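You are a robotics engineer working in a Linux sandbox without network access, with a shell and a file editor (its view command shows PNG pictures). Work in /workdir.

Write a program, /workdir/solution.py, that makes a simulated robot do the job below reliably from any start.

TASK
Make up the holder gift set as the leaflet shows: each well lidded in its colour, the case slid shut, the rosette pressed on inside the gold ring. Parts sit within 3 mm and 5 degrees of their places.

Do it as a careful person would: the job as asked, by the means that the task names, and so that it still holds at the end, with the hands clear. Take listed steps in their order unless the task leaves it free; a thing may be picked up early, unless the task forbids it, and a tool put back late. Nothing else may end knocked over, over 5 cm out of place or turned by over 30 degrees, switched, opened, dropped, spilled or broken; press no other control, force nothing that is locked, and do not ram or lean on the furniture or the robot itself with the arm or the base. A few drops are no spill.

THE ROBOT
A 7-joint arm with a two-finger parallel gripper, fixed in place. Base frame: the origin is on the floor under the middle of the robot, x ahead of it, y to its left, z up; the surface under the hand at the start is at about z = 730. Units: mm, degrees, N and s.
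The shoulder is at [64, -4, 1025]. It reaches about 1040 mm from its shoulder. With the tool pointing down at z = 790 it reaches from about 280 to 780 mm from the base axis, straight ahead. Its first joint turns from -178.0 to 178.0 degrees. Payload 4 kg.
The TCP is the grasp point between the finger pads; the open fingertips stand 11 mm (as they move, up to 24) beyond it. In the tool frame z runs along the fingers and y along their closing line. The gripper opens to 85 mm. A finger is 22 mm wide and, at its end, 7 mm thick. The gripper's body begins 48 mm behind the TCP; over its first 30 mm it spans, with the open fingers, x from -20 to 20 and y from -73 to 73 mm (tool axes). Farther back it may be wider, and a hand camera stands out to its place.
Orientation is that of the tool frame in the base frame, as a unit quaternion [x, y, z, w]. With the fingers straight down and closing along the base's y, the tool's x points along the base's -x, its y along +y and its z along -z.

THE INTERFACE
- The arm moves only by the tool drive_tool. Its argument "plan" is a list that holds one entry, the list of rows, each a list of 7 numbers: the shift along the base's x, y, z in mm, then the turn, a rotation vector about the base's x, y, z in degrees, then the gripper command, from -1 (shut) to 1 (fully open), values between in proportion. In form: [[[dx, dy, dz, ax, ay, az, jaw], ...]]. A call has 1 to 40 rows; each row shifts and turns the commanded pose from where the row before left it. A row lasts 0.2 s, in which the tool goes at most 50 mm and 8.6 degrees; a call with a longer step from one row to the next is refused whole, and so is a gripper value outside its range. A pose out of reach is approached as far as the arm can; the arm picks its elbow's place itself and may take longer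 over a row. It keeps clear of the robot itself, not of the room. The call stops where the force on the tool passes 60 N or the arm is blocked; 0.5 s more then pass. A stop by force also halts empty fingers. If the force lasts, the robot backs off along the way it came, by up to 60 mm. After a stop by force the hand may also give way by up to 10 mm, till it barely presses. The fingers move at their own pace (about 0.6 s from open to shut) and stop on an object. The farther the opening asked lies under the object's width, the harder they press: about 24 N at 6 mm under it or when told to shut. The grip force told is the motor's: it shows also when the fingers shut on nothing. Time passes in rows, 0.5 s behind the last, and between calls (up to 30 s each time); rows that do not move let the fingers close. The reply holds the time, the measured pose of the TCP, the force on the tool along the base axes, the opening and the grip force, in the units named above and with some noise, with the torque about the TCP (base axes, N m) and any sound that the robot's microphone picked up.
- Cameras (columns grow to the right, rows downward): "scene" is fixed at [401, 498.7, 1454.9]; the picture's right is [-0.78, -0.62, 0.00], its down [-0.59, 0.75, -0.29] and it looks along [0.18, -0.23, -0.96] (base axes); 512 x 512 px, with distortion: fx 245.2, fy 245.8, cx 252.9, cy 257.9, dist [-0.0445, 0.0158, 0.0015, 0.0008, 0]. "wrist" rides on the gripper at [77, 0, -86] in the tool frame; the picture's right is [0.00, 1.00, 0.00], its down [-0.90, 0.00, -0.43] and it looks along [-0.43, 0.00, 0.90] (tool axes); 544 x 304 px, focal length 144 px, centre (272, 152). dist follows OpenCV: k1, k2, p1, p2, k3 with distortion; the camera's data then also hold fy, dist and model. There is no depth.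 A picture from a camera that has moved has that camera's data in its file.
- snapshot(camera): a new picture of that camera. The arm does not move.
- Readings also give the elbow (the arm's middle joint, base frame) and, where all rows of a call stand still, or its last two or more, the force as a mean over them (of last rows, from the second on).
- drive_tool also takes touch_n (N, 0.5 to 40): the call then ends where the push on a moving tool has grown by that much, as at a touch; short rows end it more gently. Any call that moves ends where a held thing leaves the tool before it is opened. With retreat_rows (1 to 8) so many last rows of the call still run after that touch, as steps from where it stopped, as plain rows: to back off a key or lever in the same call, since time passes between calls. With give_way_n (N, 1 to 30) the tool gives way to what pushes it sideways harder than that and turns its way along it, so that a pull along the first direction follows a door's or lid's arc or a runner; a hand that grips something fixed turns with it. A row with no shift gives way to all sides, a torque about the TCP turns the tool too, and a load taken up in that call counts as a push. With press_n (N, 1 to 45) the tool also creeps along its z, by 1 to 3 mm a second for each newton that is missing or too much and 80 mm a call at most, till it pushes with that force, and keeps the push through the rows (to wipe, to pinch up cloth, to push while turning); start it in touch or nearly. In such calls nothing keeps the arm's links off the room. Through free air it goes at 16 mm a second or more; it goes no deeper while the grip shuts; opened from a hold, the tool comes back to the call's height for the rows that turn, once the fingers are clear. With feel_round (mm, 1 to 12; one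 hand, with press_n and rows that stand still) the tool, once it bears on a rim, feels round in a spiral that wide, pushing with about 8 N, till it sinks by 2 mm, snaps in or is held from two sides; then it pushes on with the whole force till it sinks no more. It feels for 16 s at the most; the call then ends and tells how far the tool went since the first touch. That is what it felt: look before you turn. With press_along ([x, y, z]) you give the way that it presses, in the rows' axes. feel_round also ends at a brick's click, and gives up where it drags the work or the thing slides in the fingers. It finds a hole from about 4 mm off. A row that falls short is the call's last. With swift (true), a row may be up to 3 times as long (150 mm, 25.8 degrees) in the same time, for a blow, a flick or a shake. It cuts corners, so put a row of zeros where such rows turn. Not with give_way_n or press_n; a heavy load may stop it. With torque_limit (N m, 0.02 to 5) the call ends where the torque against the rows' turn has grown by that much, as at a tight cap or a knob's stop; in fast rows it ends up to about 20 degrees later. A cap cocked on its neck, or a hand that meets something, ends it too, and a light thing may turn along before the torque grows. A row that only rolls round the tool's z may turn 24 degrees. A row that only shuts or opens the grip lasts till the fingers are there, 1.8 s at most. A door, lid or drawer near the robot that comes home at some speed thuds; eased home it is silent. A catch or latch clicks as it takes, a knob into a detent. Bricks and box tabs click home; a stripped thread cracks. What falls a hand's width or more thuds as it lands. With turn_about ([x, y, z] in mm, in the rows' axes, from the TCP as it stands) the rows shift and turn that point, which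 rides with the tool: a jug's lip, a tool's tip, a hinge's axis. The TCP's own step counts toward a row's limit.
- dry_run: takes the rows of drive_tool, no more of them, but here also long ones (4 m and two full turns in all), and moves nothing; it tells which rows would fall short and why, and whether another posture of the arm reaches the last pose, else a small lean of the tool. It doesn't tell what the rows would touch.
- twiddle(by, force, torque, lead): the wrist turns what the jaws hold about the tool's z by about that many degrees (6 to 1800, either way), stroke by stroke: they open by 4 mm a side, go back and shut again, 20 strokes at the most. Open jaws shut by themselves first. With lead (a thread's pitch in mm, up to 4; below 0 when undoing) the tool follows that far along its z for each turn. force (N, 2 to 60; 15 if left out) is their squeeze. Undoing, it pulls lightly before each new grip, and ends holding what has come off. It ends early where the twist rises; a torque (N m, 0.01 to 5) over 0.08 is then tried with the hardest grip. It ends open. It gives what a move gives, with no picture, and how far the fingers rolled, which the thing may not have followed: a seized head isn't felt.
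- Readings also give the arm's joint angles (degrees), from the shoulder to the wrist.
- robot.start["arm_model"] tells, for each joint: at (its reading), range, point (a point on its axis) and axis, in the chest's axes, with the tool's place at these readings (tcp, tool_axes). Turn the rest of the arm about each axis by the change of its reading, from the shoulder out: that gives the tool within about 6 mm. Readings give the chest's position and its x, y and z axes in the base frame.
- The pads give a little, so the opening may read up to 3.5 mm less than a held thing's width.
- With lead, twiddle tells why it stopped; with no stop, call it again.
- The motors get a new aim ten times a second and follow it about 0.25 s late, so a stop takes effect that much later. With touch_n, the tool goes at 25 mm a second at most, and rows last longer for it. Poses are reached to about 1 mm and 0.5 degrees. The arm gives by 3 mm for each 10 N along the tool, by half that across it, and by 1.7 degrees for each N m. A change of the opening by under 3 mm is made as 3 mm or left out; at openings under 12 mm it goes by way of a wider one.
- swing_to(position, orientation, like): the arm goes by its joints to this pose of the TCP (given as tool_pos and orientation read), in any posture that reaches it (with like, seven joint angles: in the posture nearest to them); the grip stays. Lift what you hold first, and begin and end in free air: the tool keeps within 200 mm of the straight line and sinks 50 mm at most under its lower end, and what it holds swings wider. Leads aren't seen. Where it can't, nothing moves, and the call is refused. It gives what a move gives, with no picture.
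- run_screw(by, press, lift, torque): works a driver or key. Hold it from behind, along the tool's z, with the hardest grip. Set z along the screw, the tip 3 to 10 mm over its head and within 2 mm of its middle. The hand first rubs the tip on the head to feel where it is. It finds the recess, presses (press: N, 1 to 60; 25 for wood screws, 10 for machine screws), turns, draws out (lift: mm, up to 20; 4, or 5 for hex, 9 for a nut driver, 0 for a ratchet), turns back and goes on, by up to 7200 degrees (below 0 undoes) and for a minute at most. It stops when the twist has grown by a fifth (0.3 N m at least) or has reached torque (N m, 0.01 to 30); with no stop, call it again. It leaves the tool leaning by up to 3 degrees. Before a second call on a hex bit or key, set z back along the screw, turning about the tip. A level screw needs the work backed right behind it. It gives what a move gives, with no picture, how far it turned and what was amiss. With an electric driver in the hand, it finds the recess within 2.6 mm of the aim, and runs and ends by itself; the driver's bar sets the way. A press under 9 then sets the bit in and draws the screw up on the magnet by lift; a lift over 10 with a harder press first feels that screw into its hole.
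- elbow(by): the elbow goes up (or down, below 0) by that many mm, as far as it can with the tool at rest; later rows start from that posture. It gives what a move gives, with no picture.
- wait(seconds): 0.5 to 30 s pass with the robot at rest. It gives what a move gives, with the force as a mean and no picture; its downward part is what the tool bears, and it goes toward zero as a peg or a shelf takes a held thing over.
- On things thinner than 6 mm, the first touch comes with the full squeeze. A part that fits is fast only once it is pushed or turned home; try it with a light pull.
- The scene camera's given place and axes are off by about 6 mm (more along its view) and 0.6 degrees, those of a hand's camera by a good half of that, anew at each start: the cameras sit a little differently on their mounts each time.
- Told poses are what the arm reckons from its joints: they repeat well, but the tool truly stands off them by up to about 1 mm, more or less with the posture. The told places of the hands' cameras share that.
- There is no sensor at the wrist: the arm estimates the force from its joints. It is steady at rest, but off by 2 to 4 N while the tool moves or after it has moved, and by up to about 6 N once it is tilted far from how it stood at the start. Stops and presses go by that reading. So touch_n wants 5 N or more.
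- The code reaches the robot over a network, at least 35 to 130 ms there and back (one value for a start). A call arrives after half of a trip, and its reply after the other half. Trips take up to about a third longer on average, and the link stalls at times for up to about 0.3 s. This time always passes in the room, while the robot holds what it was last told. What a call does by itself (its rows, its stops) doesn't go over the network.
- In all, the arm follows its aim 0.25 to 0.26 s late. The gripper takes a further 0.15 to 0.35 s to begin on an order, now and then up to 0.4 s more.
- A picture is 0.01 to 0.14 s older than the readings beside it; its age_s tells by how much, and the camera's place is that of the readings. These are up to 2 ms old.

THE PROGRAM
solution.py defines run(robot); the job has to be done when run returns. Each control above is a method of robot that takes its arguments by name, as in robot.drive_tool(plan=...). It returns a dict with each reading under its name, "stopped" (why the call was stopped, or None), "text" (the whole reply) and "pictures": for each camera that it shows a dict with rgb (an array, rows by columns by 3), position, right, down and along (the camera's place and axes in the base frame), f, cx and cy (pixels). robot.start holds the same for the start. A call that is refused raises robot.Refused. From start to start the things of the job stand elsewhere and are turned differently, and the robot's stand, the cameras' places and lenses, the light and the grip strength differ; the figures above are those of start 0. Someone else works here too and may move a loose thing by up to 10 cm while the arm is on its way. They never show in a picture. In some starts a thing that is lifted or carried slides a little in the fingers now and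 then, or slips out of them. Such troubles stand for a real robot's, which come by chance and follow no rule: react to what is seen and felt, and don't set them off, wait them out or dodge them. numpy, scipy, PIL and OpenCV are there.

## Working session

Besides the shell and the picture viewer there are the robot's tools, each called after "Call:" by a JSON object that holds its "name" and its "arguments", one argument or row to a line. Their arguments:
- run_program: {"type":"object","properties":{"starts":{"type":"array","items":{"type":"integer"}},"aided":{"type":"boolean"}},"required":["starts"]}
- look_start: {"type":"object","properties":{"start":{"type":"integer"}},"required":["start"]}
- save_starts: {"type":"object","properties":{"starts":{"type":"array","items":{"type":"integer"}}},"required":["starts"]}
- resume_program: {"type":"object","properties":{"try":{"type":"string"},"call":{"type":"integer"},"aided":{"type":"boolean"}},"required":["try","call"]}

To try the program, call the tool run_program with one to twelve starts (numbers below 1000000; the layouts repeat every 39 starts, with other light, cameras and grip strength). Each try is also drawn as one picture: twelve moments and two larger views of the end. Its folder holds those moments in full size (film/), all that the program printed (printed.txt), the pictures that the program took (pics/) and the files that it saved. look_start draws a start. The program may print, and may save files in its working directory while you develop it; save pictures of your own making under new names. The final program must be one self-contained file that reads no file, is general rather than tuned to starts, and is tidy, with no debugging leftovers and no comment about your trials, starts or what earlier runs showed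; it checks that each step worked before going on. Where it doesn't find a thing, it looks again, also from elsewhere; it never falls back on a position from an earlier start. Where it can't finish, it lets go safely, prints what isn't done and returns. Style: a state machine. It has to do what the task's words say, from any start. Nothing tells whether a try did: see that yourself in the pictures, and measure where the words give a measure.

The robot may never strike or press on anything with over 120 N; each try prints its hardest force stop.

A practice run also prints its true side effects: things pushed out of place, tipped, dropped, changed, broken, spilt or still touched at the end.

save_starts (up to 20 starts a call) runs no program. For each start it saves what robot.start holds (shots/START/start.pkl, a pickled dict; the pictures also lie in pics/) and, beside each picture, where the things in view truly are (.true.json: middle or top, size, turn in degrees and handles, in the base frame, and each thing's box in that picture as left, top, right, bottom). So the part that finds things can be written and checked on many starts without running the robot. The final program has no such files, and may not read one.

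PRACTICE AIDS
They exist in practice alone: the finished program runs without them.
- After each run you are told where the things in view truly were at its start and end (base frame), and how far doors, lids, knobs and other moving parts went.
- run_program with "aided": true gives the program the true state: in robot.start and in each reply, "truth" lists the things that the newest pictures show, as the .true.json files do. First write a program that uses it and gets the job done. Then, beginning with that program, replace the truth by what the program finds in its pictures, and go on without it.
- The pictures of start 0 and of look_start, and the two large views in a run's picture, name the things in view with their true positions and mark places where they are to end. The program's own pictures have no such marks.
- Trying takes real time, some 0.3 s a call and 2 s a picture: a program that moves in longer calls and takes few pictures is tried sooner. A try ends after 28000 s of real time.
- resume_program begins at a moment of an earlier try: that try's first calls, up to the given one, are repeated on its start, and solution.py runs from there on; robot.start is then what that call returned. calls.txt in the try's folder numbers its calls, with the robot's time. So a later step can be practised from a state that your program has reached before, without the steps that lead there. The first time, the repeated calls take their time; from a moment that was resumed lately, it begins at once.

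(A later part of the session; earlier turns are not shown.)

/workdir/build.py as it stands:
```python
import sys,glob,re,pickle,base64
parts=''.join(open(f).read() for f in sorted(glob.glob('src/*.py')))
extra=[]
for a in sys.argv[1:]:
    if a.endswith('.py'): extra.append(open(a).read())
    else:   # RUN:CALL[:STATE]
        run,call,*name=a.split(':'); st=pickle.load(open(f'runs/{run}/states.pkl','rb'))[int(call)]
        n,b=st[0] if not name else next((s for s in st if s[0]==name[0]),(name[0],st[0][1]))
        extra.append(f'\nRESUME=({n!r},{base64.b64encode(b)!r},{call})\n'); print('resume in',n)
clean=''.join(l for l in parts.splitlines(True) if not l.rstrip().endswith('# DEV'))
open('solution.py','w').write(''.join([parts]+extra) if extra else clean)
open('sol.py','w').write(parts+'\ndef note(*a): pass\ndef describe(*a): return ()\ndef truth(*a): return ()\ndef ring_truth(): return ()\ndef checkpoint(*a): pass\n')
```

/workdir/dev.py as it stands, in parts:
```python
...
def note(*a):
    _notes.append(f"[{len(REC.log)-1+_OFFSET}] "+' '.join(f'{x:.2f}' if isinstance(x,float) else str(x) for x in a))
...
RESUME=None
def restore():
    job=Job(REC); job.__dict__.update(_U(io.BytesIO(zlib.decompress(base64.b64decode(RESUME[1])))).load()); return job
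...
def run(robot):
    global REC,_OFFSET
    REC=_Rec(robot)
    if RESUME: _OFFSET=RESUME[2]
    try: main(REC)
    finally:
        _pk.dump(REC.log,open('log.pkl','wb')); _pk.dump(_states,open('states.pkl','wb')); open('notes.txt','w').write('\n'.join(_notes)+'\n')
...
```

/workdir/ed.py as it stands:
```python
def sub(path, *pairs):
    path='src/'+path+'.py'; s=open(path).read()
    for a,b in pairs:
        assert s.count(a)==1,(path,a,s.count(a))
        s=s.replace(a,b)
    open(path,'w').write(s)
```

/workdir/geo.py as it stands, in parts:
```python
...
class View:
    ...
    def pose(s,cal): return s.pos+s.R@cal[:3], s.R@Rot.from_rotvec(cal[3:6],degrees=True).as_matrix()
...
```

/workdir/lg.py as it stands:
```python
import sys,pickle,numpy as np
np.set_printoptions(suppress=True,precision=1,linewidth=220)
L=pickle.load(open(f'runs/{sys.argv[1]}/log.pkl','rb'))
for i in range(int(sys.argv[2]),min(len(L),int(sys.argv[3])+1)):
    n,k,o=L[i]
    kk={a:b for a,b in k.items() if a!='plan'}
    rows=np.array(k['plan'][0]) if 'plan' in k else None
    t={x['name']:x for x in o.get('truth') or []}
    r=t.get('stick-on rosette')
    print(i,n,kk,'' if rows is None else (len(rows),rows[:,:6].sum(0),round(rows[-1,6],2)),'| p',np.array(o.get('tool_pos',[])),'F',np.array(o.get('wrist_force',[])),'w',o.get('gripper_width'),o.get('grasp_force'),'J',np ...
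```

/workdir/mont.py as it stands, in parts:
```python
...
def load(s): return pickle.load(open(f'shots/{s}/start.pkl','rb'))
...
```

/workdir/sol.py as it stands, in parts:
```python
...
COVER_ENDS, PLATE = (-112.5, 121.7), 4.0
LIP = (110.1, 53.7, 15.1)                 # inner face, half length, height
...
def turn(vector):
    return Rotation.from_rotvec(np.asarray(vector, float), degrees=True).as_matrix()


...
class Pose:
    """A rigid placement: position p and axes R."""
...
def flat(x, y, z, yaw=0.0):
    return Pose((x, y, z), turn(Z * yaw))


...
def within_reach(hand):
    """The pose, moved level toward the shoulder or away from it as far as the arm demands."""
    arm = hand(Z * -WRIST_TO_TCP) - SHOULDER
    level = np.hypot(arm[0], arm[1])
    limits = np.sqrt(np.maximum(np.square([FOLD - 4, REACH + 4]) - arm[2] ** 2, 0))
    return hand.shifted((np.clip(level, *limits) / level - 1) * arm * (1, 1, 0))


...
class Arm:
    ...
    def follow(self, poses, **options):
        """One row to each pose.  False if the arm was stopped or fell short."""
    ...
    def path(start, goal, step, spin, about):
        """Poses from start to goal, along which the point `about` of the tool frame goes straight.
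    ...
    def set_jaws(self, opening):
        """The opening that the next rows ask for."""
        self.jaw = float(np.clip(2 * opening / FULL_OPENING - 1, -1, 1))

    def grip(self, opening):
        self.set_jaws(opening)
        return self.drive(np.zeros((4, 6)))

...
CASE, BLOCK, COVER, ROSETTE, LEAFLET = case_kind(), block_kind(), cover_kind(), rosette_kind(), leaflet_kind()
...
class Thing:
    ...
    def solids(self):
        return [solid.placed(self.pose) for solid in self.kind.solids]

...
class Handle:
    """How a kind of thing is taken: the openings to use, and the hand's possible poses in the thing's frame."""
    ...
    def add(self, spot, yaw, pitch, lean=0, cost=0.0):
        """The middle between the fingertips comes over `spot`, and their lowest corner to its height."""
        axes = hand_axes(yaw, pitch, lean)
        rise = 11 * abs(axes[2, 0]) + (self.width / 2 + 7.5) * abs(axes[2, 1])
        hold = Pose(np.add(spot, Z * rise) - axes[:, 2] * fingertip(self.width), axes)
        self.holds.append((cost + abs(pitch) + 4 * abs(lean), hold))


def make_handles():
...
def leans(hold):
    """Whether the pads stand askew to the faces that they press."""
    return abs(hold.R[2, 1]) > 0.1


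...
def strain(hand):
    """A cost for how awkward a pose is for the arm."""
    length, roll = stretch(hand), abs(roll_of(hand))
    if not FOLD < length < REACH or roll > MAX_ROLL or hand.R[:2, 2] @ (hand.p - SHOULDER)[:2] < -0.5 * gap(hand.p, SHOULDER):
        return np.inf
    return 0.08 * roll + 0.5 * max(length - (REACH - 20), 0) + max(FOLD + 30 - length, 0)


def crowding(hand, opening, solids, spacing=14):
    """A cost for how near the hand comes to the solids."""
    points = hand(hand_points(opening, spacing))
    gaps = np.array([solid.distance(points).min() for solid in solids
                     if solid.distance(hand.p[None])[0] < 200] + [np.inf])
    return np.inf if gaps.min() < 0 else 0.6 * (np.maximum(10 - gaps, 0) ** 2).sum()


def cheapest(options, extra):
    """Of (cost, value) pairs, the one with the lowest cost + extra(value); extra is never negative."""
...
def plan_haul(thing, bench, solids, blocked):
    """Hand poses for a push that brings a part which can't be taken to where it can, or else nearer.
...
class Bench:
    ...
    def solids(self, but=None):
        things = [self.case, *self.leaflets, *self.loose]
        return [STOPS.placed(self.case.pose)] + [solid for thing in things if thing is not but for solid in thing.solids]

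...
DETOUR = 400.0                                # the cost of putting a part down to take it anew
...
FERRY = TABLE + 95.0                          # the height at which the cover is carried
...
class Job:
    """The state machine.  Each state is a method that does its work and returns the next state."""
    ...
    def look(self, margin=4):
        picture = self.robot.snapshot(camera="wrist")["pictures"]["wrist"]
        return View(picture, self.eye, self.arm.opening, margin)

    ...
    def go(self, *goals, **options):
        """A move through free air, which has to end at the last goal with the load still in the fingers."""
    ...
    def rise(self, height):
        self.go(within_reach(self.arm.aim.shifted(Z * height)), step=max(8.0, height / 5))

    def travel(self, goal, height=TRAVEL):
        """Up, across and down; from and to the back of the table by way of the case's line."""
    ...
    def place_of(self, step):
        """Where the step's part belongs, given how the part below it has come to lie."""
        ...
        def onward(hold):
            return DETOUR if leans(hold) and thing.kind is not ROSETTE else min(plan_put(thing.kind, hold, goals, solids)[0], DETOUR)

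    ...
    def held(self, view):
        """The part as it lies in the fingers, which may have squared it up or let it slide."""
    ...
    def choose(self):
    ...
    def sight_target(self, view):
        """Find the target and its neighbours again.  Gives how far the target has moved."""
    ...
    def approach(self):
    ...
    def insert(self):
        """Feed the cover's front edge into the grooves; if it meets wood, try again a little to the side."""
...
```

View /workdir/m.png

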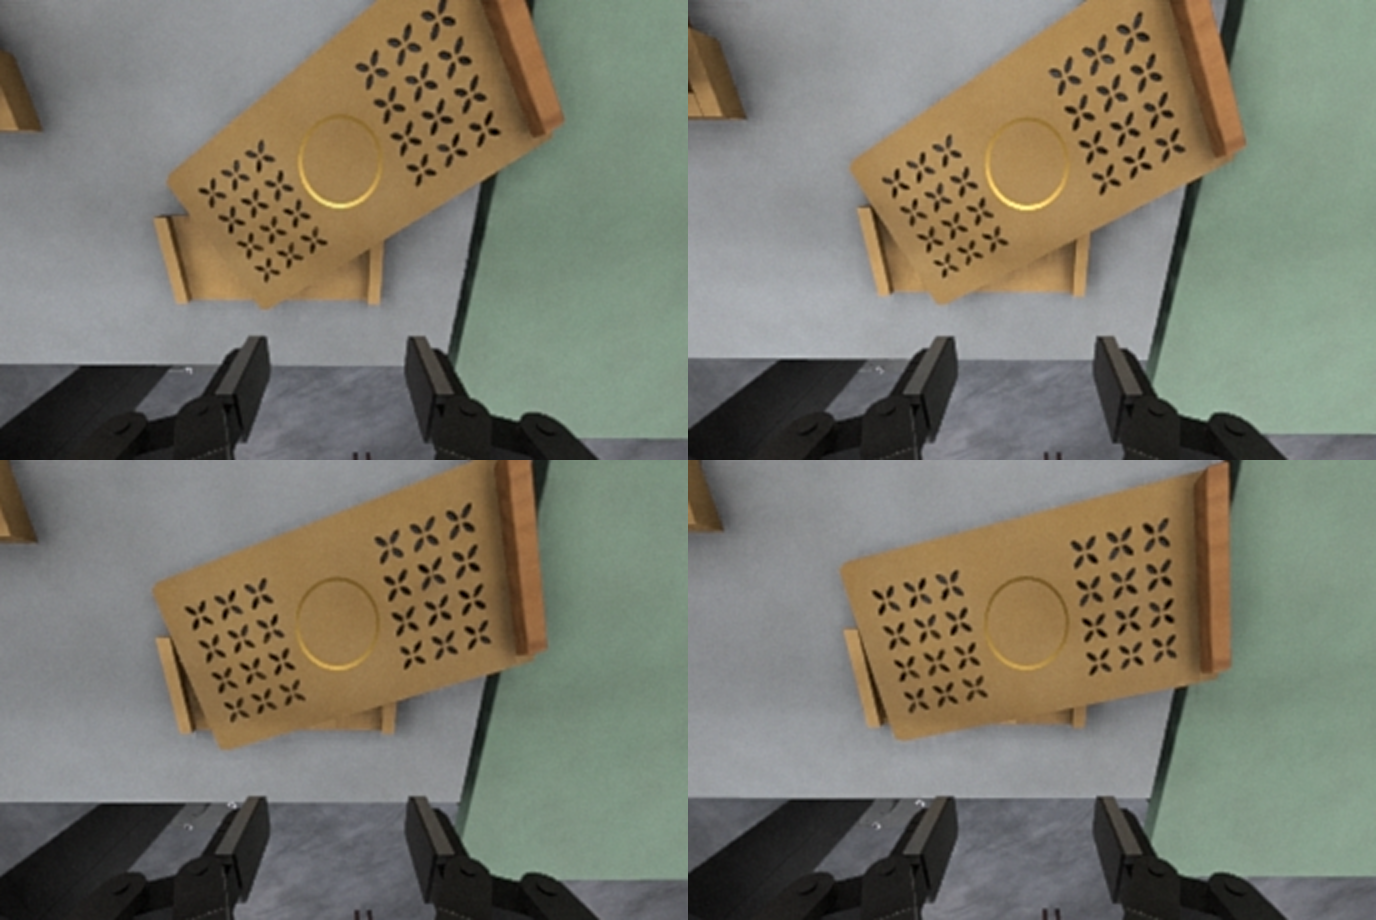

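```bash
cd /workdir; for d in runs/0[5-9]*; do [ -f $d/notes.txt ] && n=$(grep -c "== haul" $d/notes.txt) && [ $n -gt 0 ] && echo -n "$(basename $d):$n:$(grep -A1 '== haul' $d/notes.txt | grep -o 'seen [a-z]*' | sort -u | tr '\n' ' '); "; done; echo; sed -n 24,60p src/a_head.py | grep -n "FERRY\|TRAVEL\|SLIPS\|DETOUR\|GOOD\|MAX_TRIES\|PUSH"; grep -n "^FERRY\|^TRAVEL\|^SLIPS\|^DETOUR\|^GOOD\|^MAX_TRIES\|^PUSH\|^LOOKOUTS\|^MOUTH\|^SHUT" src/*.py | cut -c1-220; sed -n '/^def fingertip/,/^class Kind/p' src/d_shapes.py | head -50; grep -n "def hand_axes" -A8 src/b_geom.py
```

```text
056_start11:9:seen cover ; 056_start35:1:seen cover ; 061_start6:1:seen cover ; 064_start21:1:seen cover ; 080_start31:3:seen cover ; 080_start33:1:seen cover ; 091_start4038:1:seen cover ; 098_start6017:7:seen cover ; 
src/h_job.py:6:TRAVEL, HIGH_TRAVEL = TABLE + 135.0, TABLE + 170.0
src/h_job.py:7:MAX_TRIES = 20                                # for one step
src/h_job.py:8:DETOUR = 400.0                                # the cost of putting a part down to take it anew
src/h_job.py:9:SLIPS = ((0, 0), (4, 0), (0, 9), (0, -9), (4, 9), (4, -9), (8, 0))       # how a part may sag and swing in the fingers
src/h_job.py:11:GOOD_HOLD = {BLOCK: 0.75, COVER: 0.62, **dict.fromkeys(LIDS.values(), 0.6)}
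src/h_job.py:12:SHUT = flat(0, 0, SILL + 0.5 + PLATE)         # the cover, in the case's frame
src/h_job.py:13:MOUTH = SHUT @ Pose((243.0, 0.0, 2.4))        # the cover in front of the grooves, which flare there
src/h_job.py:14:FERRY = TABLE + 95.0                          # the height at which the cover is carried
src/h_job.py:15:PUSH_FORCE, PRESS_FORCE = 15.0, 18.0          # on the rosette
src/h_job.py:16:LOOKOUTS = ((280, -110), (0, -110), (-280, -110), (-220, 40), (0, 50), (220, 40), (-400, -60), (400, -60), (-150, -200), (120, -200))
def fingertip(opening):
    """How far the fingertips stand beyond the TCP."""
    return np.sqrt(57.0 ** 2 - (opening / 2 - 6) ** 2) - 32.7


def fingers(opening):
    tip, inner, links = fingertip(opening), opening / 2, []
    for side in (-1, 1):
        joint = (side * (inner + 24), tip - 52)
        links += [Box.link((side * (inner + 3.75), tip), (side * (inner + 3.75), tip - 38), 7.5, 22),
                  Box.link((side * (inner + 5), tip - 38), joint, 10, 27),
                  Box.link((side * (inner + 7.7), tip - 41), (side * 12.7, -77), 12, 39),
                  Box.link(joint, (side * 60, -78), 14, 27)]
    return links


HAND_BODY = [Box.between((-20, -30, -78), (20, 30, -48)), Box.between((-38, -45, -320), (38, 45, -78)),
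             Box.between((50, -21, -115), (100, 21, -75))]

# Colour weights that rise on going into a surface.
WARM, RED, GREEN, OCHRE = (1, 0, -1), (1, -1, 0), (-1, 1, 0), (0, 1, -1)
YELLOW, BRIGHT, WHITE, NOT_RED = (0.5, 0.5, -1), (0.4, 0.4, 0.2), (0, 0.3, 0.7), (-0.3, 1, -0.3)


class Outline:
    """Points along a thing's edges.  Across an edge, toward `inward`, the colour measure `tint` rises.

    An edge with `side` 1 or -1 counts only while the camera is, or is not, on its inward side.
    """

    FIELDS = ("point", "along", "inward", "tint", "side")

    def __init__(self, point, along, inward, tint, side=0):
        self.point = np.array(point, float)
        self.along, self.inward, self.tint = (np.broadcast_to(v, self.point.shape) for v in (along, inward, tint))
        self.side = np.broadcast_to(side, len(self.point))

    @classmethod
    def line(cls, start, end, inward, tint, spacing=7.0, side=0):
        span = np.subtract(end, start)
        length = np.linalg.norm(span)
        steps = np.linspace(3, length - 3, 2 + int((length - 6) / spacing))
        return cls(start + np.outer(steps, span / length), span / length, inward, tint, side)

    @classmethod
    def ring(cls, centre, radius, sense, tint, count, side=0):
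        """sense 1: the measure is higher inside."""
        outward = np.array([turn(Z * 360 * k / count)[:, 0] for k in range(count)])
        return cls(centre + radius * outward, np.cross(Z, outward), -sense * outward, tint, side)

76:def hand_axes(yaw, pitch=0.0, lean=0.0):
77-    """Fingers down, camera on the side `yaw`; pitch tips the fingers that way, lean tips them along the jaws."""
78-    return turn(Z * yaw) @ turn(Y * -pitch) @ turn(X * (180 + lean))
79-
80-
81-def stretch(hand):
82-    """Distance of the wrist centre from the shoulder."""
83-    return float(np.linalg.norm(hand(Z * -WRIST_TO_TCP) - SHOULDER))
84-
```

```bash
cd /workdir && grep -n "access(\|plan_take(\|leans(" src/*.py | cut -c1-190; python3 - <<'E'
from ed import sub
sub('g_plan',
('''Handle(11.6, 28, 24), Handle(37, 52, 48)
''','''Handle(11.6, 26, 24), Handle(37, 52, 48)
'''),
('''            cover.add(((LIP[0] + COVER_ENDS[1]) / 2, -side * back, 1.5), side * 90, pitch, cost=back / 2)
''','''            spot = np.array([(LIP[0] + COVER_ENDS[1]) / 2, -side * back, 1.5])
            cover.add(spot, side * 90, pitch, cost=back / 2)
            for lean in (10, 15, 20, 25, 30) if pitch <= 25 else ():
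                cover.add(spot + (2.5, 0, lean / 15), side * 90, pitch, -side * lean, cost=back / 2)
'''),
('''HANDLES = make_handles()
''','''def make_web_handle():
    """A block can also be taken by the web between its wells, with a finger in each."""
    web = Handle(11, 35, 30)
    for yaw, pitch in itertools.product((-90, 90), range(0, 21, 5)):
        web.add(turn(Z * yaw)[:, 0] * pitch / 10 + Z * 20, yaw, pitch)
    return web


HANDLES, WEB = make_handles(), make_web_handle()
'''),
('''def access(hand, kind, solids):
    """A cost for how narrow the last part of the way to a grip is."""
    return sum(crowding(hand @ Pose(Z * -back), HANDLES[kind].gape, solids) for back in (0, 20))


def plan_take(thing, solids, onward=lambda hold: 0.0):
    """(cost, hold): the best way to take the thing; onward(hold) is the cost of what is to follow."""
    def extra(hold):
        cost = access(thing.pose @ hold, thing.kind, solids)
        return cost + onward(hold) if cost < np.inf else cost

    return cheapest([(cost + strain(thing.pose @ hold), hold) for cost, hold in HANDLES[thing.kind].holds], extra)
''','''def access(hand, handle, solids):
    """A cost for how narrow the last part of the way to a grip is."""
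    return sum(crowding(hand @ Pose(Z * -back), handle.gape, solids) for back in (0, 20))


def plan_take(thing, solids, onward=lambda hold: 0.0, handle=None):
    """(cost, hold): the best way to take the thing; onward(hold) is the cost of what is to follow."""
    def extra(hold):
        cost = access(thing.pose @ hold, handle, solids)
        return cost + onward(hold) if cost < np.inf else cost

    handle = handle or HANDLES[thing.kind]
    return cheapest([(cost + strain(thing.pose @ hold), hold) for cost, hold in handle.holds], extra)
'''),
('''sum(access(option[0] @ grip, kind, solids) for grip''','''sum(access(option[0] @ grip, HANDLES[kind], solids) for grip'''))
sub('h_job',
('''access(self.target.pose @ self.hold, kind, self.solids(self.target))''','''access(self.target.pose @ self.hold, self.handle, self.solids(self.target))'''),
('''            return self.choose
        hands = plan_haul(''','''            return self.choose
        self.hold = plan_take(self.target, self.solids(self.target), handle=WEB)[1] if self.step.kind is BLOCK else None
        if self.hold:
            return self.lift_out
        hands = plan_haul('''),
('''    def take(self, clear):
''','''    def lift_out(self):
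        """Take a hemmed-in block by its web, to put it down on the open table."""
        self.handle = WEB
        self.arm.set_jaws(WEB.gape)
        self.travel(within_reach(self.target.pose @ self.hold @ Pose(Z * -70)))
        if not self.take(32):
            return self.choose
        self.rise(25)
        self.target = self.held(self.look(1))
        return self.rest

    def take(self, clear):
'''))
E
python3 build.py dev.py 098_start6017:203:choose && python3 - <<'E'
import sys; sys.path.insert(0,'/workdir')
from sol import *
for c,h in HANDLES[COVER].holds[:14]: print(round(c),h.p.round(1),h.R[:,2].round(2))
E
```

```text
src/g_plan.py:47:def leans(hold):
src/g_plan.py:89:def access(hand, kind, solids):
src/g_plan.py:94:def plan_take(thing, solids, onward=lambda hold: 0.0):
src/g_plan.py:97:        cost = access(thing.pose @ hold, thing.kind, solids)
src/g_plan.py:114:    cost, best = cheapest(options, lambda option: sum(access(option[0] @ grip, kind, solids) for grip in (hold, option[1])))
src/g_plan.py:236:            cost = length / 4 + 0.1 * gap(moved.pose.p, bench.frame(Y * -130)) + min(plan_take(moved, solids)[0], farness)
src/g_plan.py:261:        grip = plan_take(Thing(ROSETTE, spot), solids)[0] + 20 * max(60 - bench.room(spot(Y * 20)), 0)
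src/h_job.py:202:            return DETOUR if leans(hold) and thing.kind is not ROSETTE else min(plan_put(thing.kind, hold, goals, solids)[0], DETOUR)
src/h_job.py:204:        return plan_take(thing, solids, onward)
src/h_job.py:353:        if moved > 10 or access(self.target.pose @ self.hold, kind, self.solids(self.target)) == np.inf:
src/h_job.py:404:        if self.goal is None or leans(self.hold):
src/h_job.py:417:                        if not leans(hold)), key=lambda option: option[0])[:4]
src/h_job.py:627:        _, self.hold = plan_take(self.target, self.bench.solids(self.target), lambda hold: strain(home @ hold))
resume in choose
0 [115.9   0.   25.8] [-0. -0. -1.]
40 [114.2  -0.   28.4] [ 0.17  0.   -0.98]
60 [112.1  -0.   29.4] [ 0.26  0.   -0.97]
80 [110.1  -0.   30.2] [ 0.34  0.   -0.94]
100 [108.1  -0.   30.8] [ 0.42  0.   -0.91]
120 [106.3  -0.   31.2] [ 0.5   0.   -0.87]
8 [115.9  15.   25.8] [-0. -0. -1.]
48 [114.2  15.   28.4] [ 0.17  0.   -0.98]
68 [112.1  15.   29.4] [ 0.26  0.   -0.97]
88 [110.1  15.   30.2] [ 0.34  0.   -0.94]
108 [108.1  15.   30.8] [ 0.42  0.   -0.91]
128 [106.3  15.   31.2] [ 0.5   0.   -0.87]
15 [115.9  30.   25.8] [-0. -0. -1.]
55 [114.2  30.   28.4] [ 0.17  0.   -0.98]
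```

```bash
cd /workdir && python3 - <<'E'
from ed import sub
sub('h_job',('''lambda hold: strain(home @ hold))''','''lambda hold: strain(home @ hold) + DETOUR * leans(hold))'''))
E
cat > exp41.py <<'E'
def main(robot):
    job=restore(); job.find_case=getattr(job,RESUME[0]); job.steps=job.steps[:-1]+[job.steps[-1]]
    job.herd=job.finish
    job.run()
E
python3 build.py dev.py exp41.py 098_start6017:203:choose
```

```text
resume in choose
```

Call:
{"name": "resume_program", "arguments": {
  "try": "098_start6017",
  "call": 203,
  "aided": true
}}

```text
start 6017: the program ran to its end; ended at 373 s after 15 calls; force stops 0; side effects: none; picture: runs/099_start6017/film.png
truly, at the start (base frame, mm): waxed holder block middle [287.0, 379.0, 746.0], turned 173.0 degrees; waxed holder block middle [482.0, 472.0, 746.0], turned 141.0 degrees; waxed holder block middle [426.0, 184.0, 746.0], turned 48.0 degrees; knobbed lid middle [354.0, 288.0, 743.0], turned 61.0 degrees; knobbed lid middle [615.0, 55.0, 743.0], turned -82.0 degrees; knobbed lid middle [568.0, 0.0, 743.0], turned -146.0 degrees; knobbed lid middle [546.0, 186.0, 743.0], turned -43.0 degrees; knobbed lid middle [511.0, 105.0, 743.0], turned -30.0 degrees; knobbed lid middle [479.0, 369.0, 743.0], turned 69.0 degrees; sliding fretwork lid middle [807.0, -57.0, 747.0], turned -12.0 degrees; stick-on rosette middle [418.0, 429.0, 740.0], turned 100.0 degrees; wooden collar middle [206.0, 448.0, 754.0], turned -49.0 degrees; narrow ribbon reel middle [165.0, 489.0, 763.0], turned 130.0 degrees; narrow ribbon reel middle [124.0, 530.0, 763.0], turned 130.0 degrees; narrow ribbon reel middle [83.0, 571.0, 763.0], turned 130.0 degrees; stop peg middle [14.0, 605.0, 758.0], turned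 -45.0 degrees
truly, at the end (base frame, mm): waxed holder block middle [632.0, 249.0, 752.0], turned -135.0 degrees; waxed holder block middle [681.0, 201.0, 752.0], turned -135.0 degrees; waxed holder block middle [583.0, 299.0, 752.0], turned 45.0 degrees; knobbed lid middle [667.0, 186.0, 775.0], turned 31.0 degrees; knobbed lid middle [648.0, 265.0, 775.0], turned -67.0 degrees; knobbed lid middle [697.0, 216.0, 775.0], turned -131.0 degrees; knobbed lid middle [569.0, 284.0, 775.0], turned -42.0 degrees; knobbed lid middle [617.0, 235.0, 775.0], turned -15.0 degrees; knobbed lid middle [599.0, 315.0, 775.0], turned 55.0 degrees; sliding fretwork lid middle [727.0, -107.0, 752.0], turned -47.0 degrees; stick-on rosette middle [418.0, 429.0, 740.0], turned 100.0 degrees; grooved post middle [1122.0, -312.0, 805.0], turned 45.0 degrees; presentation case middle [631.0, 250.0, 766.0], turned -45.0 degrees
Stopped: the arm is blocked
Not done: case slid shut
Not done: rosette pressed on
```

```bash
cd /workdir && head -60 runs/099*/notes.txt | cut -c1-170
```

```text
[203] == choose
[203] == approach
[204] case slid shut cost 530.28 tip 30.00 lean 30.00 roll 81.83
[205]   seen cover 0.78 [337.  -98.2   9.8] ERR [-0.7  0.2 -1.8] yaw -0.2 tilt 7
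[205] == grasp
[207]   down [ 0.5 -0.  -0. ] [-1.   0.5  0.5]
[208]   grip 15.10 30.10 [-0.1  0.6  0.8]
[208] == carry
[210]   held cover 0.00 7 [-0.  0.  0.] [-0. -0.  0.] 12.50 ERR [-13.3  -1.2  41.8] yaw -2.1 tilt 23
[210] == rest
[210]   rest at [  50. -170.    4.] 0.00
[211]    STOP stopped in row 20: the arm was blocked (hand on something outside); the commanded pose is now the measured one
[212]    STOP stopped in row 13: the arm was blocked; the commanded pose is now the measured one
[213]    STOP stopped in row 13: the arm was blocked; the commanded pose is now the measured one
[214]    STOP stopped in row 13: the arm was blocked; the commanded pose is now the measured one
[214] == finish
```

```bash
cd /workdir && sed -i "s/r=t.get('stick-on rosette')/r=t.get(sys.argv[4] if len(sys.argv)>4 else 'stick-on rosette')/" lg.py && python3 lg.py 099_start6017 1 15 'sliding fretwork lid' | cut -c1-290; python3 - <<'E'
import cv2,numpy as np,pickle
L=pickle.load(open('runs/099_start6017/log.pkl','rb'))
ims=[o['pictures']['wrist']['rgb'][:,:,::-1] for n,k,o in L if n=='snapshot']
cv2.imwrite('m.png',np.hstack(ims[:2]))
E
```

```text
1 drive_tool {} (23, array([ 544.4, -403.7, -154.3,  -39.8,  -12.1,   28. ]), np.float64(-0.39)) | p [874.5 -58.4 833. ] F [ 0.7  0.8 -0.5] w 25.5 0.1 J [ -5.  65. -15.  47.  35.  45.  61.]  ([807.0, -57.0, 747.0], 7)
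2 snapshot {'camera': 'wrist'}  | p [] F [] w None None J []  ([807.0, -57.0, 747.0], 7)
3 drive_tool {} (5, array([ 17. ,  -9.7, -35.6,  -0.2,   0.1,  -0.1]), np.float64(-0.39)) | p [891.2 -68.6 797.2] F [-0.6  1.5  1.5] w 25.5 0.2 J [ -5.  70. -15.  41.  35.  45.  63.]  ([807.0, -57.0, 747.0], 7)
4 drive_tool {'touch_n': 9} (9, array([ 15.1,  -6.5, -27.3,  -0.1,  -0. ,   0. ]), np.float64(-0.39)) | p [907.3 -74.9 770.5] F [-1.   0.5  0.5] w 25.5 0.1 J [ -5.  75. -15.  34.  34.  46.  66.]  ([807.0, -57.0, 747.0], 7)
5 drive_tool {} (4, array([0., 0., 0., 0., 0., 0.]), np.float64(-1.0)) | p [907.1 -74.9 770.7] F [-0.1  0.6  0.8] w 15.1 30.1 J [ -5.  76. -16.  33.  34.  47.  66.]  ([808.0, -57.0, 747.0], 7)
6 drive_tool {} (7, array([ 0. ,  0. , 85.2,  0. ,  0. ,  0. ]), np.float64(-1.0)) | p [907.4 -74.1 856.1] F [-0.1 -0.2 -2. ] w 12.5 29.8 J [ -4.  70. -16.  30.  33.  54.  69.]  ([818.0, -64.0, 789.0], 23)
7 snapshot {'camera': 'wrist'}  | p [] F [] w None None J []  ([818.0, -64.0, 789.0], 23)
8 drive_tool {} (32, array([-283.6,   94.5,  -70.7,    6.7,   -1.5,  -32.5]), np.float64(-1.0)) | p [ 755.  -116.6  924.5] F [1.8 2.3 2.9] w 12.7 29.3 J [ 8. 43.  8. 82. 48. 35.  9.] stopped in row 20: the arm was blocked (hand on something outside); the commanded pose is  ([712.0, -79.0, 
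9 drive_tool {} (25, array([-131.5,  136.5, -139.3,   10.6,    7.7,   -2.3]), np.float64(-1.0)) | p [ 759.  -125.2  918.7] F [ 1.5 -1.   2. ] w 12.7 29.0 J [ 3. 44.  2. 79. 49. 38. 12.] stopped in row 13: the arm was blocked; the commanded pose is now the measured one ([712.0, -85.0, 820.0
10 drive_tool {} (25, array([-135.5,  145.1, -133.5,    9.5,    5.9,   -2.5]), np.float64(-1.0)) | p [ 763.3 -127.7  915.3] F [2.1 1.3 1.6] w 12.5 29.9 J [ 1. 45. -1. 78. 51. 39. 11.] stopped in row 13: the arm was blocked; the commanded pose is now the measured one ([713.0, -88.0, 818.0],
11 drive_tool {} (25, array([-139.8,  147.6, -130.1,    9.6,    5.6,   -2.7]), np.float64(-1.0)) | p [ 763.8 -126.7  915.6] F [ 1.4 -1.3  2.5] w 12.5 29.7 J [-0. 45. -3. 78. 54. 40.  9.] stopped in row 13: the arm was blocked; the commanded pose is now the measured one ([714.0, -87.0, 818.
12 drive_tool {'touch_n': 6} (38, array([   0. ,    0. , -185.6,    0. ,    0. ,    0. ]), np.float64(-1.0)) | p [ 765.  -129.7  911.9] F [ 0.5 -0.8  1.7] w 12.0 30.0 J [ 0. 46. -2. 78. 54. 39.  8.] stopped in row 4: the force on the tool changed by as much as was asked; the commanded pos 
13 drive_tool {} (4, array([0., 0., 0., 0., 0., 0.]), np.float64(-0.44)) | p [ 765.2 -128.5  912.6] F [-0.9  0.3  1.4] w 24.4 0.1 J [ 0. 46. -3. 77. 53. 40.  9.]  ([727.0, -107.0, 752.0], 0)
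14 drive_tool {} (6, array([ 0.,  0., 28., -0., -0.,  0.]), np.float64(-0.44)) | p [ 765.2 -128.9  940.8] F [-0.8  0.6 -0.9] w 24.4 0.2 J [-1. 44. -5. 76. 51. 42. 13.]  ([727.0, -107.0, 752.0], 0)
15 drive_tool {} (2, array([ 0. ,  0. ,  9.2,  0. ,  0. , -0. ]), np.float64(-0.44)) | p [ 764.9 -128.7  949.2] F [-0.6  0.9 -1.4] w 24.4 0.1 J [-1. 43. -5. 75. 51. 44. 14.]  ([727.0, -107.0, 752.0], 0)
```

View /workdir/m.png

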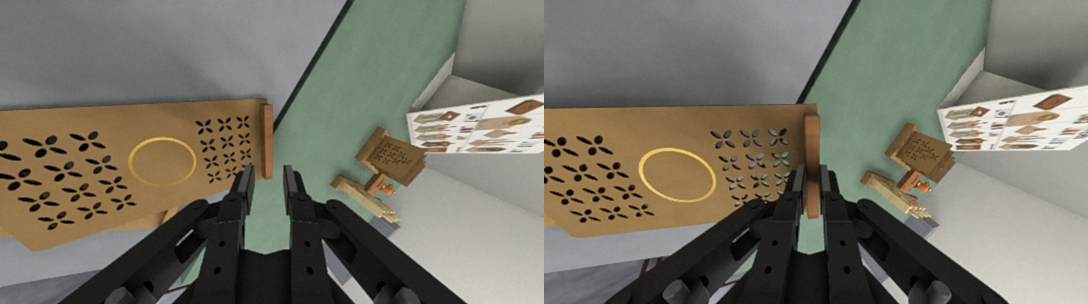

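```bash
cd /workdir && python3 - <<'E'
from ed import sub
sub('g_plan',('''if pitch <= 25 else ():''','''if pitch <= 10 else ():'''))
sub('h_job',('''        """Lift the cover; if it leans on the case, draw it away first."""''','''        """Lift the cover; if it leans on the case, draw it away first.  It squares up to leaning pads, and then hangs low."""'''),
('''        self.rise(max(FERRY - self.target.pose.p[2], 25))''','''        self.rise(max(FERRY - self.target.pose.p[2], 25) + 180 * abs(self.hold.R[2, 1]))'''))
E
python3 build.py dev.py exp41.py 098_start6017:203:choose; python3 - <<'E'
import sys,glob,json; sys.path.insert(0,'/workdir')
from sol import *
for n in range(39):
    fs=glob.glob(f'/workdir/shots/{n}/pics/*.true.json')+glob.glob(f'/workdir/shots/{n}/*.true.json')
    ts=[t for f in fs for t in (lambda j: j if isinstance(j,list) else j.get('things',[]))(json.load(open(f))) if 'sliding' in t['name']]
    if not ts: print(n,'-',end='; '); continue
    t=ts[0]; pose=flat(*t['centre'][:2],t['centre'][2]-5.5,t['yaw'])@Pose(X*-4.6)
    c,h=plan_take(Thing(COVER,pose),[],lambda h:400*leans(h))
    if h is None or leans(h): print(n,None if h is None else ('lean',round(np.degrees(np.arcsin(h.R[2,1]))),'tip',round(180-h.tilt)),end='; ')
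E
```

```text
resume in choose
6 ('lean', 10, 'tip', 14); 11 ('lean', 30, 'tip', 30); 21 ('lean', 10, 'tip', 10); 31 ('lean', -10, 'tip', 11); 33 ('lean', 10, 'tip', 11); 35 ('lean', 30, 'tip', 30); 
```

Call:
{"name": "resume_program", "arguments": {
  "try": "098_start6017",
  "call": 203,
  "aided": true
}}

```text
start 6017: the program ran to its end; ended at 496 s after 78 calls; force stops 0; side effects: none; picture: runs/100_start6017/film.png
truly, at the start (base frame, mm): waxed holder block middle [287.0, 379.0, 746.0], turned 173.0 degrees; waxed holder block middle [482.0, 472.0, 746.0], turned 141.0 degrees; waxed holder block middle [426.0, 184.0, 746.0], turned 48.0 degrees; knobbed lid middle [354.0, 288.0, 743.0], turned 61.0 degrees; knobbed lid middle [615.0, 55.0, 743.0], turned -82.0 degrees; knobbed lid middle [568.0, 0.0, 743.0], turned -146.0 degrees; knobbed lid middle [546.0, 186.0, 743.0], turned -43.0 degrees; knobbed lid middle [511.0, 105.0, 743.0], turned -30.0 degrees; knobbed lid middle [479.0, 369.0, 743.0], turned 69.0 degrees; sliding fretwork lid middle [807.0, -57.0, 747.0], turned -12.0 degrees; stick-on rosette middle [418.0, 429.0, 740.0], turned 100.0 degrees; wooden collar middle [206.0, 448.0, 754.0], turned -49.0 degrees; narrow ribbon reel middle [165.0, 489.0, 763.0], turned 130.0 degrees; narrow ribbon reel middle [124.0, 530.0, 763.0], turned 130.0 degrees; narrow ribbon reel middle [83.0, 571.0, 763.0], turned 130.0 degrees; stop peg middle [14.0, 605.0, 758.0], turned -45.0 degrees
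truly, at the end (base frame, mm): waxed holder block middle [631.0, 250.0, 752.0], turned -135.0 degrees; waxed holder block middle [680.0, 201.0, 752.0], turned -135.0 degrees; waxed holder block middle [582.0, 300.0, 752.0], turned 45.0 degrees; knobbed lid middle [666.0, 187.0, 775.0], turned 31.0 degrees; knobbed lid middle [696.0, 217.0, 775.0], turned -131.0 degrees; knobbed lid middle [568.0, 285.0, 775.0], turned -42.0 degrees; knobbed lid middle [599.0, 315.0, 775.0], turned 55.0 degrees; sliding fretwork lid middle [634.0, 248.0, 802.0], turned -45.0 degrees; stick-on rosette middle [418.0, 429.0, 740.0], turned 100.0 degrees; presentation case middle [631.0, 250.0, 766.0], turned -45.0 degrees; leaflet middle [797.0, 432.0, 863.0], turned -39.0 degrees
Not done: rosette pressed on
```

```bash
cd /workdir && head -60 runs/100*/notes.txt | cut -c1-170
```

```text
[203] == choose
[203] == approach
[204] case slid shut cost 530.28 tip 30.00 lean 30.00 roll 81.65
[205]   seen cover 0.78 [337.8 -98.2  11.9] ERR [0.1 0.3 0.4] yaw -0.1 tilt 7
[205] == grasp
[207]   down [0.2 0.6 1.4] [-0.3  1.  -0.2]
[208]   grip 0.00 24.30 [ 0.1 -0.5 -0.6]
[211]   seen cover 0.78 [345.4 -92.5  11.9] ERR [0.6 1.8 0.3] yaw 0.1 tilt 7
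[211] == choose
[211] == approach
[212] case slid shut cost 534.56 tip 30.00 lean 30.00 roll 82.45
[213]   seen cover 0.78 [345.5 -92.8  11.5] ERR [ 0.7  1.5 -0. ] yaw 0.1 tilt 7
[213] == grasp
[215]   down [-0.3  0.4 -0.2] [-1.  -1.2  1.1]
[216]   grip 0.00 24.50 [-1.3 -1.   0.7]
[219]   seen cover 0.78 [355.4 -88.7  11.9] ERR [0.5 1.5 0.4] yaw 0.5 tilt 7
[219] == choose
[219] == approach
[220] case slid shut cost 546.34 tip 31.47 lean 29.50 roll 84.91
[221]   seen cover 0.75 [355.4 -88.8  12.5] ERR [0.6 1.4 1. ] yaw 0.5 tilt 7
[221] == grasp
[223]   down [-0.1  0.4  0.1] [1.  1.5 3.5]
[224]   grip 0.00 24.00 [1.  1.9 3.2]
[227]   seen cover 0.76 [364.3 -82.4  11.9] ERR [0.2 1.5 0.4] yaw 0.4 tilt 7
[227] == choose
[227] == approach
[227] == haul
[229]   seen cover 0.84 [363.4 -82.9  11.8] ERR [-0.7  1.   0.3] yaw 0.4 tilt 7
[229]   push [-130.3  -88.1    0. ] tip 45.00
[232]   pushed [62.3 41.  11.5] [-0.8  0.1  2.2]
[234] == survey
[240] edge -273.00 [('cover', 323.0, -104.0), ('rosette', -278.0, -20.0), ('leaflet', -712.0, 153.0), ('leaflet', -4.0, 153.0)]
[240] == choose
[240] == approach
[241] case slid shut cost 518.29 tip 25.46 lean 24.90 roll 79.07
[242]   seen cover 0.78 [ 323.7 -106.1   10.3] ERR [ 0.3  0.6 -1.2] yaw 0.2 tilt 7
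[242] == grasp
[244]   down [ 0.4 -0.7 -0.3] [-0.7  0.8 -0.8]
[245]   grip 14.80 29.80 [0.7 0.8 0.1]
[245] == carry
[247]   held cover 0.39 7 [-0.8  0.2 -1.7] [-25.9   4.4   0.3] 12.00 ERR [ 3.1  1.6 -4.5] yaw 0.9 tilt 22
[247] == rest
[247]   rest at [  50. -170.    4.] 0.00
[249]   held cover 0.47 7 [ 1.2 -0.1  1.9] [ 2.4 -7.6  0.3] 12.00 ERR [-0.4  1.1 -1.8] yaw 0.3 tilt 6
[253] == choose
[253] == approach
[254] case slid shut cost 50.99 tip 40.00 lean 0.00 roll 48.51
[255]   seen cover 0.87 [  50.5 -168.8    4.7] ERR [-0.1  1.6  0.2] yaw 0.0 tilt 0
[255] == grasp
[257]   down [ 0.2  0.1 -0.3] [-0.6  1.3  1.2]
[258]   grip 12.00 30.20 [0.1 1.6 0.8]
[258] == carry
[260]   held cover 0.92 2 [-1.7  0.   0.2] [ 0.2  0.2 -0.3] 12.00 ERR [-0.3  1.3  0.2] yaw -0.0 tilt 0
[261] == insert
[262]   held cover 0.92 2 [-0.2 -0.   0.3] [ 0.  -0.1  0. ] 12.00 ERR [-0.5  0.9 -0.2] yaw 0.2 tilt 0
[264]   held cover 0.77 2 [-0.1  0.   0.2] [ 0.1  0.  -0. ] 12.00 ERR [-0.5  2.1  0.3] yaw 0.3 tilt 0
[264]   front [ 1.1 -1.8 -0.5]
[266]   held cover 0.78 2 [ 0.2  0.  -0.5] [-0.2 -0.1 -0.1] 12.00 ERR [-0.2  1.8  0.4] yaw 0.2 tilt 0
[266]   front [-1.3  0.4  0.8]
[268]   held cover 0.77 2 [-0.2  0.   0.4] [0.2 0.  0.1] 12.00 ERR [-0.8  1.6  0.1] yaw 0.3 tilt 0
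```

```bash
cd /workdir && python3 - <<'E'
from ed import sub
sub('g_plan',('''cover.add(spot + (2.5, 0, lean / 15), ''','''cover.add(spot + (3, 0, -lean / 10), '''))
E
cat > exp42.py <<'E'
def main(robot):
    job=restore(); arm=job.arm; job.choose()
    for k in range(6):
        s=job.approach()
        if s!=job.grasp:
            note('next',s.__name__)
            if s==job.choose: job.choose(); continue
            break
        t=job.target
        if job.take(32):
            job.laden=False; arm.grip(job.handle.gape); job.go(within_reach(arm.aim@Pose(Z*-70)),step=15); job.bench.loose.append(t)
        job.sight_target(job.look())
E
python3 build.py dev.py exp42.py 098_start6017:203:choose
```

```text
resume in choose
```

Call:
{"name": "resume_program", "arguments": {
  "try": "098_start6017",
  "call": 203,
  "aided": true
}}

```text
start 6017: the program ran to its end; ended at 416 s after 48 calls; force stops 0; side effects: none; picture: runs/101_start6017/film.png
truly, at the start (base frame, mm): waxed holder block middle [287.0, 379.0, 746.0], turned 173.0 degrees; waxed holder block middle [482.0, 472.0, 746.0], turned 141.0 degrees; waxed holder block middle [426.0, 184.0, 746.0], turned 48.0 degrees; knobbed lid middle [354.0, 288.0, 743.0], turned 61.0 degrees; knobbed lid middle [615.0, 55.0, 743.0], turned -82.0 degrees; knobbed lid middle [568.0, 0.0, 743.0], turned -146.0 degrees; knobbed lid middle [546.0, 186.0, 743.0], turned -43.0 degrees; knobbed lid middle [511.0, 105.0, 743.0], turned -30.0 degrees; knobbed lid middle [479.0, 369.0, 743.0], turned 69.0 degrees; sliding fretwork lid middle [807.0, -57.0, 747.0], turned -12.0 degrees; stick-on rosette middle [418.0, 429.0, 740.0], turned 100.0 degrees; wooden collar middle [206.0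, 448.0, 754.0], turned -49.0 degrees; narrow ribbon reel middle [165.0, 489.0, 763.0], turned 130.0 degrees; narrow ribbon reel middle [124.0, 530.0, 763.0], turned 130.0 degrees; narrow ribbon reel middle [83.0, 571.0, 763.0], turned 130.0 degrees; stop peg middle [14.0, 605.0, 758.0], turned -45.0 degrees
truly, at the end (base frame, mm): waxed holder block middle [632.0, 249.0, 752.0], turned -135.0 degrees; waxed holder block middle [681.0, 201.0, 752.0], turned -135.0 degrees; waxed holder block middle [583.0, 299.0, 752.0], turned 45.0 degrees; knobbed lid middle [667.0, 186.0, 775.0], turned 31.0 degrees; knobbed lid middle [648.0, 265.0, 775.0], turned -67.0 degrees; knobbed lid middle [697.0, 216.0, 775.0], turned -131.0 degrees; knobbed lid middle [569.0, 284.0, 775.0], turned -42.0 degrees; knobbed lid middle [617.0, 235.0, 775.0], turned -15.0 degrees; knobbed lid middle [599.0, 315.0, 775.0], turned 55.0 degrees; sliding fretwork lid middle [807.0, -64.0, 748.0], turned -10.0 degrees; stick-on rosette middle [418.0, 429.0, 740.0], turned 100.0 degrees; grooved post middle [1122.0, -312.0, 805.0], turned 45.0 degrees; fretwork panel middle [1224.0, -230.0, 786.0], turned 45.0 degrees; grooved post middle [1160.0, -350.0, 805.0], turned 135.0 degrees; presentation case middle [631.0, 250.0, 766.0], turned -45.0 degrees
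```

```bash
cd /workdir && head -40 runs/101*/notes.txt | cut -c1-130
```

```text
[204] case slid shut cost 530.43 tip 30.00 lean 30.00 roll 81.63
[205]   seen cover 0.77 [337.2 -98.1  11.3] ERR [-0.5  0.4 -0.2] yaw -0.2 tilt 7
[207]   down [-0.5  0.5 -0.3] [-0.7  1.   2.7]
[208]   grip 16.10 29.30 [1.4 1.9 2.4]
[211]   seen cover 0.76 [ 336.8 -100.8   11.7] ERR [0.5 0.6 0.2] yaw 0.3 tilt 7
[212] case slid shut cost 528.90 tip 30.00 lean 30.00 roll 82.39
[213]   seen cover 0.77 [ 336.4 -100.4   12.6] ERR [0.1 1.  1.1] yaw 0.4 tilt 7
[215]   down [-0.5 -0.5  0.5] [-0.2 -0.5  2.1]
[216]   grip 16.10 30.00 [0.6 1.  3.7]
[219]   seen cover 0.77 [ 337.8 -100.4   11.2] ERR [ 0.   1.  -0.3] yaw 0.5 tilt 7
[220] case slid shut cost 529.56 tip 30.00 lean 30.00 roll 82.73
[221]   seen cover 0.76 [338.7 -99.8  12.9] ERR [0.9 1.6 1.4] yaw 0.5 tilt 7
[223]   down [0.8 0.2 0.4] [0.1 1.7 2.3]
[224]   grip 15.60 29.70 [1.4 1.8 2.7]
[227]   seen cover 0.77 [340.6 -98.8  11.7] ERR [-0.   1.2  0.2] yaw -0.0 tilt 7
[228] case slid shut cost 530.50 tip 30.00 lean 30.00 roll 83.23
[229]   seen cover 0.77 [340.7 -99.2  11.5] ERR [ 0.1  0.8 -0.1] yaw -0.0 tilt 7
[231]   down [-0.1  0.1  0.2] [0.5 1.9 1.9]
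[232]   grip 15.60 29.90 [1.2 2.5 1.6]
[235]   seen cover 0.77 [ 340.3 -101.1   11.6] ERR [0.3 1.1 0. ] yaw 0.6 tilt 7
[236] case slid shut cost 529.60 tip 30.00 lean 30.00 roll 84.18
[237]   seen cover 0.76 [ 341.4 -100.9   13. ] ERR [1.5 1.3 1.5] yaw 0.5 tilt 7
[239]   down [ 0.3  0.2 -0.2] [-0.8  0.4  2.4]
[240]   grip 16.10 29.00 [0.3 0.9 2.5]
[243]   seen cover 0.77 [ 343.4 -100.9   12.5] ERR [0.6 1.2 1. ] yaw 0.7 tilt 7
[244] case slid shut cost 530.76 tip 30.00 lean 30.00 roll 84.04
[245]   seen cover 0.76 [ 343.1 -100.9   12.3] ERR [0.3 1.3 0.8] yaw 0.7 tilt 7
[247]   down [ 0.5 -0.1  0.1] [-1.5  0.6  2. ]
[248]   grip 16.10 29.30 [0.3 0.6 1.5]
[251]   seen cover 0.77 [ 343.2 -103.    12.4] ERR [ 0.4  0.7 -0.2] yaw 0.5 tilt 7
```

```bash
cd /workdir && cat > exp43.py <<'E'
def main(robot):
    job=Job(robot); s=job.find_case
    while s!=job.choose: s=s()
    for st in job.steps[:2]: st.result=Thing(BLOCK,job.place_of(st))
    job.find_case=job.choose
    old=job.choose
    def choose():
        return job.finish if job.steps[2].result else old()
    job.choose=choose
    job.run()
E
python3 build.py dev.py exp43.py
```

```text
(no output)
```

Call:
{"name": "resume_program", "arguments": {
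  "try": "097_start6016",
  "call": 67,
  "aided": true
}}

```text
start 6016: the program ran to its end; ended at 229 s after 50 calls; force stops 0; side effects: none; picture: runs/102_start6016/film.png
truly, at the start (base frame, mm): waxed holder block middle [189.0, 427.0, 746.0], turned -16.0 degrees; waxed holder block middle [337.0, 531.0, 746.0], turned -118.0 degrees; waxed holder block middle [443.0, 260.0, 746.0], turned 122.0 degrees; knobbed lid middle [325.0, 274.0, 743.0], turned 149.0 degrees; knobbed lid middle [820.0, 153.0, 743.0], turned 64.0 degrees; knobbed lid middle [697.0, 145.0, 743.0], turned -131.0 degrees; knobbed lid middle [463.0, 525.0, 743.0], turned -172.0 degrees; knobbed lid middle [489.0, 149.0, 743.0], turned -46.0 degrees; knobbed lid middle [576.0, 133.0, 743.0], turned -165.0 degrees; sliding fretwork lid middle [645.0, -42.0, 752.0], turned 129.0 degrees; stick-on rosette middle [348.0, 368.0, 740.0], turned -146.0 degrees; presentation case middle [561.0, 320.0, 766.0], turned -45.0 degrees; wooden collar middle [136.0, 519.0, 754.0], turned -49.0 degrees
truly, at the end (base frame, mm): waxed holder block middle [561.0, 320.0, 752.0], turned 45.0 degrees; waxed holder block middle [512.0, 369.0, 752.0], turned -135.0 degrees; waxed holder block middle [610.0, 271.0, 752.0], turned 45.0 degrees; knobbed lid middle [325.0, 274.0, 743.0], turned 149.0 degrees; knobbed lid middle [820.0, 153.0, 743.0], turned 64.0 degrees; knobbed lid middle [697.0, 145.0, 743.0], turned -131.0 degrees; knobbed lid middle [463.0, 525.0, 743.0], turned -172.0 degrees; knobbed lid middle [489.0, 149.0, 743.0], turned -46.0 degrees; knobbed lid middle [576.0, 133.0, 743.0], turned -165.0 degrees; sliding fretwork lid middle [645.0, -42.0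, 752.0], turned 129.0 degrees; stick-on rosette middle [348.0, 368.0, 740.0], turned -146.0 degrees; presentation case middle [561.0, 320.0, 766.0], turned -45.0 degrees; leaflet middle [713.0, 479.0, 863.0], turned -46.0 degrees
Not done: red lid on the far well of block 1
Not done: yellow lid on the far well of block 2
Not done: green lid on the far well of block 3
Not done: yellow lid on the near well of block 1
Not done: green lid on the near well of block 2
Not done: red lid on the near well of block 3
Not done: case slid shut
Not done: rosette pressed on
```

```bash
cd /workdir && head -60 runs/102*/notes.txt | cut -c1-170
```

```text
[11] case [561.0, 319.91, 730.0] -45.17 0.51 [0.191, 0.014, 8.726, -0.293, 0.018, -0.135] ERR [ 0.1 -0.1  0.5] yaw -0.2 tilt 0
[17] edge -276.00 [('yellow lid', 301.0, 65.0), ('red lid', 143.0, -122.0), ('green lid', 70.0, -172.0), ('green lid', 220.0, -28.0), ('cover', 320.0, -197.0), ('yellow l
[17] == choose
[17] == approach
[17] == haul
[19]   seen block 1.00 [-46.3 -97.    0. ] ERR [ 0.8 -0.   0.3] yaw -0.1 tilt 0
[19] == lift_out
[22]   down [ 0.  -0.1 -0.6] [-0.8 -0.7  2.3]
[23]   grip 8.80 24.50 [-0.3 -1.   1.6]
[25]   held block 0.69 7 [ 0.7 -0.3 -0.7] [0.3 1.5 0.1] 8.80 ERR [-0.3  0.7  0.2] yaw -0.2 tilt 0
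[25] == rest
[25]   rest at [ -50. -200.    0.] 90.00
[27]   held block 0.67 7 [ 0.4  0.1 -0.5] [-0.4 -0.7 -0.3] 8.30 ERR [ 1.1 -0.4  1.3] yaw 0.1 tilt 2
[31] == choose
[31] == approach
[32] block in pocket 3 cost 6.65 tip 0.00 lean 0.00 roll 11.27
[33]   seen block 0.98 [ -51.  -201.8    0. ] ERR [ 0.1 -0.2  0.3] yaw -0.1 tilt 0
[33] == grasp
[35]   down [ 0.4  0.2 -0.3] [ 0.9 -1.   1.7]
[36]   grip 45.20 24.80 [ 1.2 -0.6  1.1]
[36] == carry
[38]   held block 0.92 2 [ 0.9 -0.2 -1.2] [ 0.3 -0.1  0.2] 45.20 ERR [ 0.3 -0.2  0.6] yaw -0.3 tilt 0
[39] == seat
[40]   held block 0.91 2 [ 0.3  0.  -0.3] [-0.5 -0.  -0.1] 45.20 ERR [-0.4 -0.1  0.7] yaw -0.2 tilt 0
[40]   case 0.50 [-0.6  0.5  0.4] [0. 0. 0.]
[43]   touch (0, 0) [0.1 0.4 0.6] [-0.9  0.1  2.5]
[45] == inspect
[49]   case 0.41 [-0.2 -0.  -0.1] [0.  0.  0.1]
[49]   result 1.00 [-0.1 -0.1  0.9] [-0.2  0.1 -0.1] ERR [ 0.9 -0.3  1.5] yaw -0.3 tilt 0
[49] == choose
[49] == finish
```

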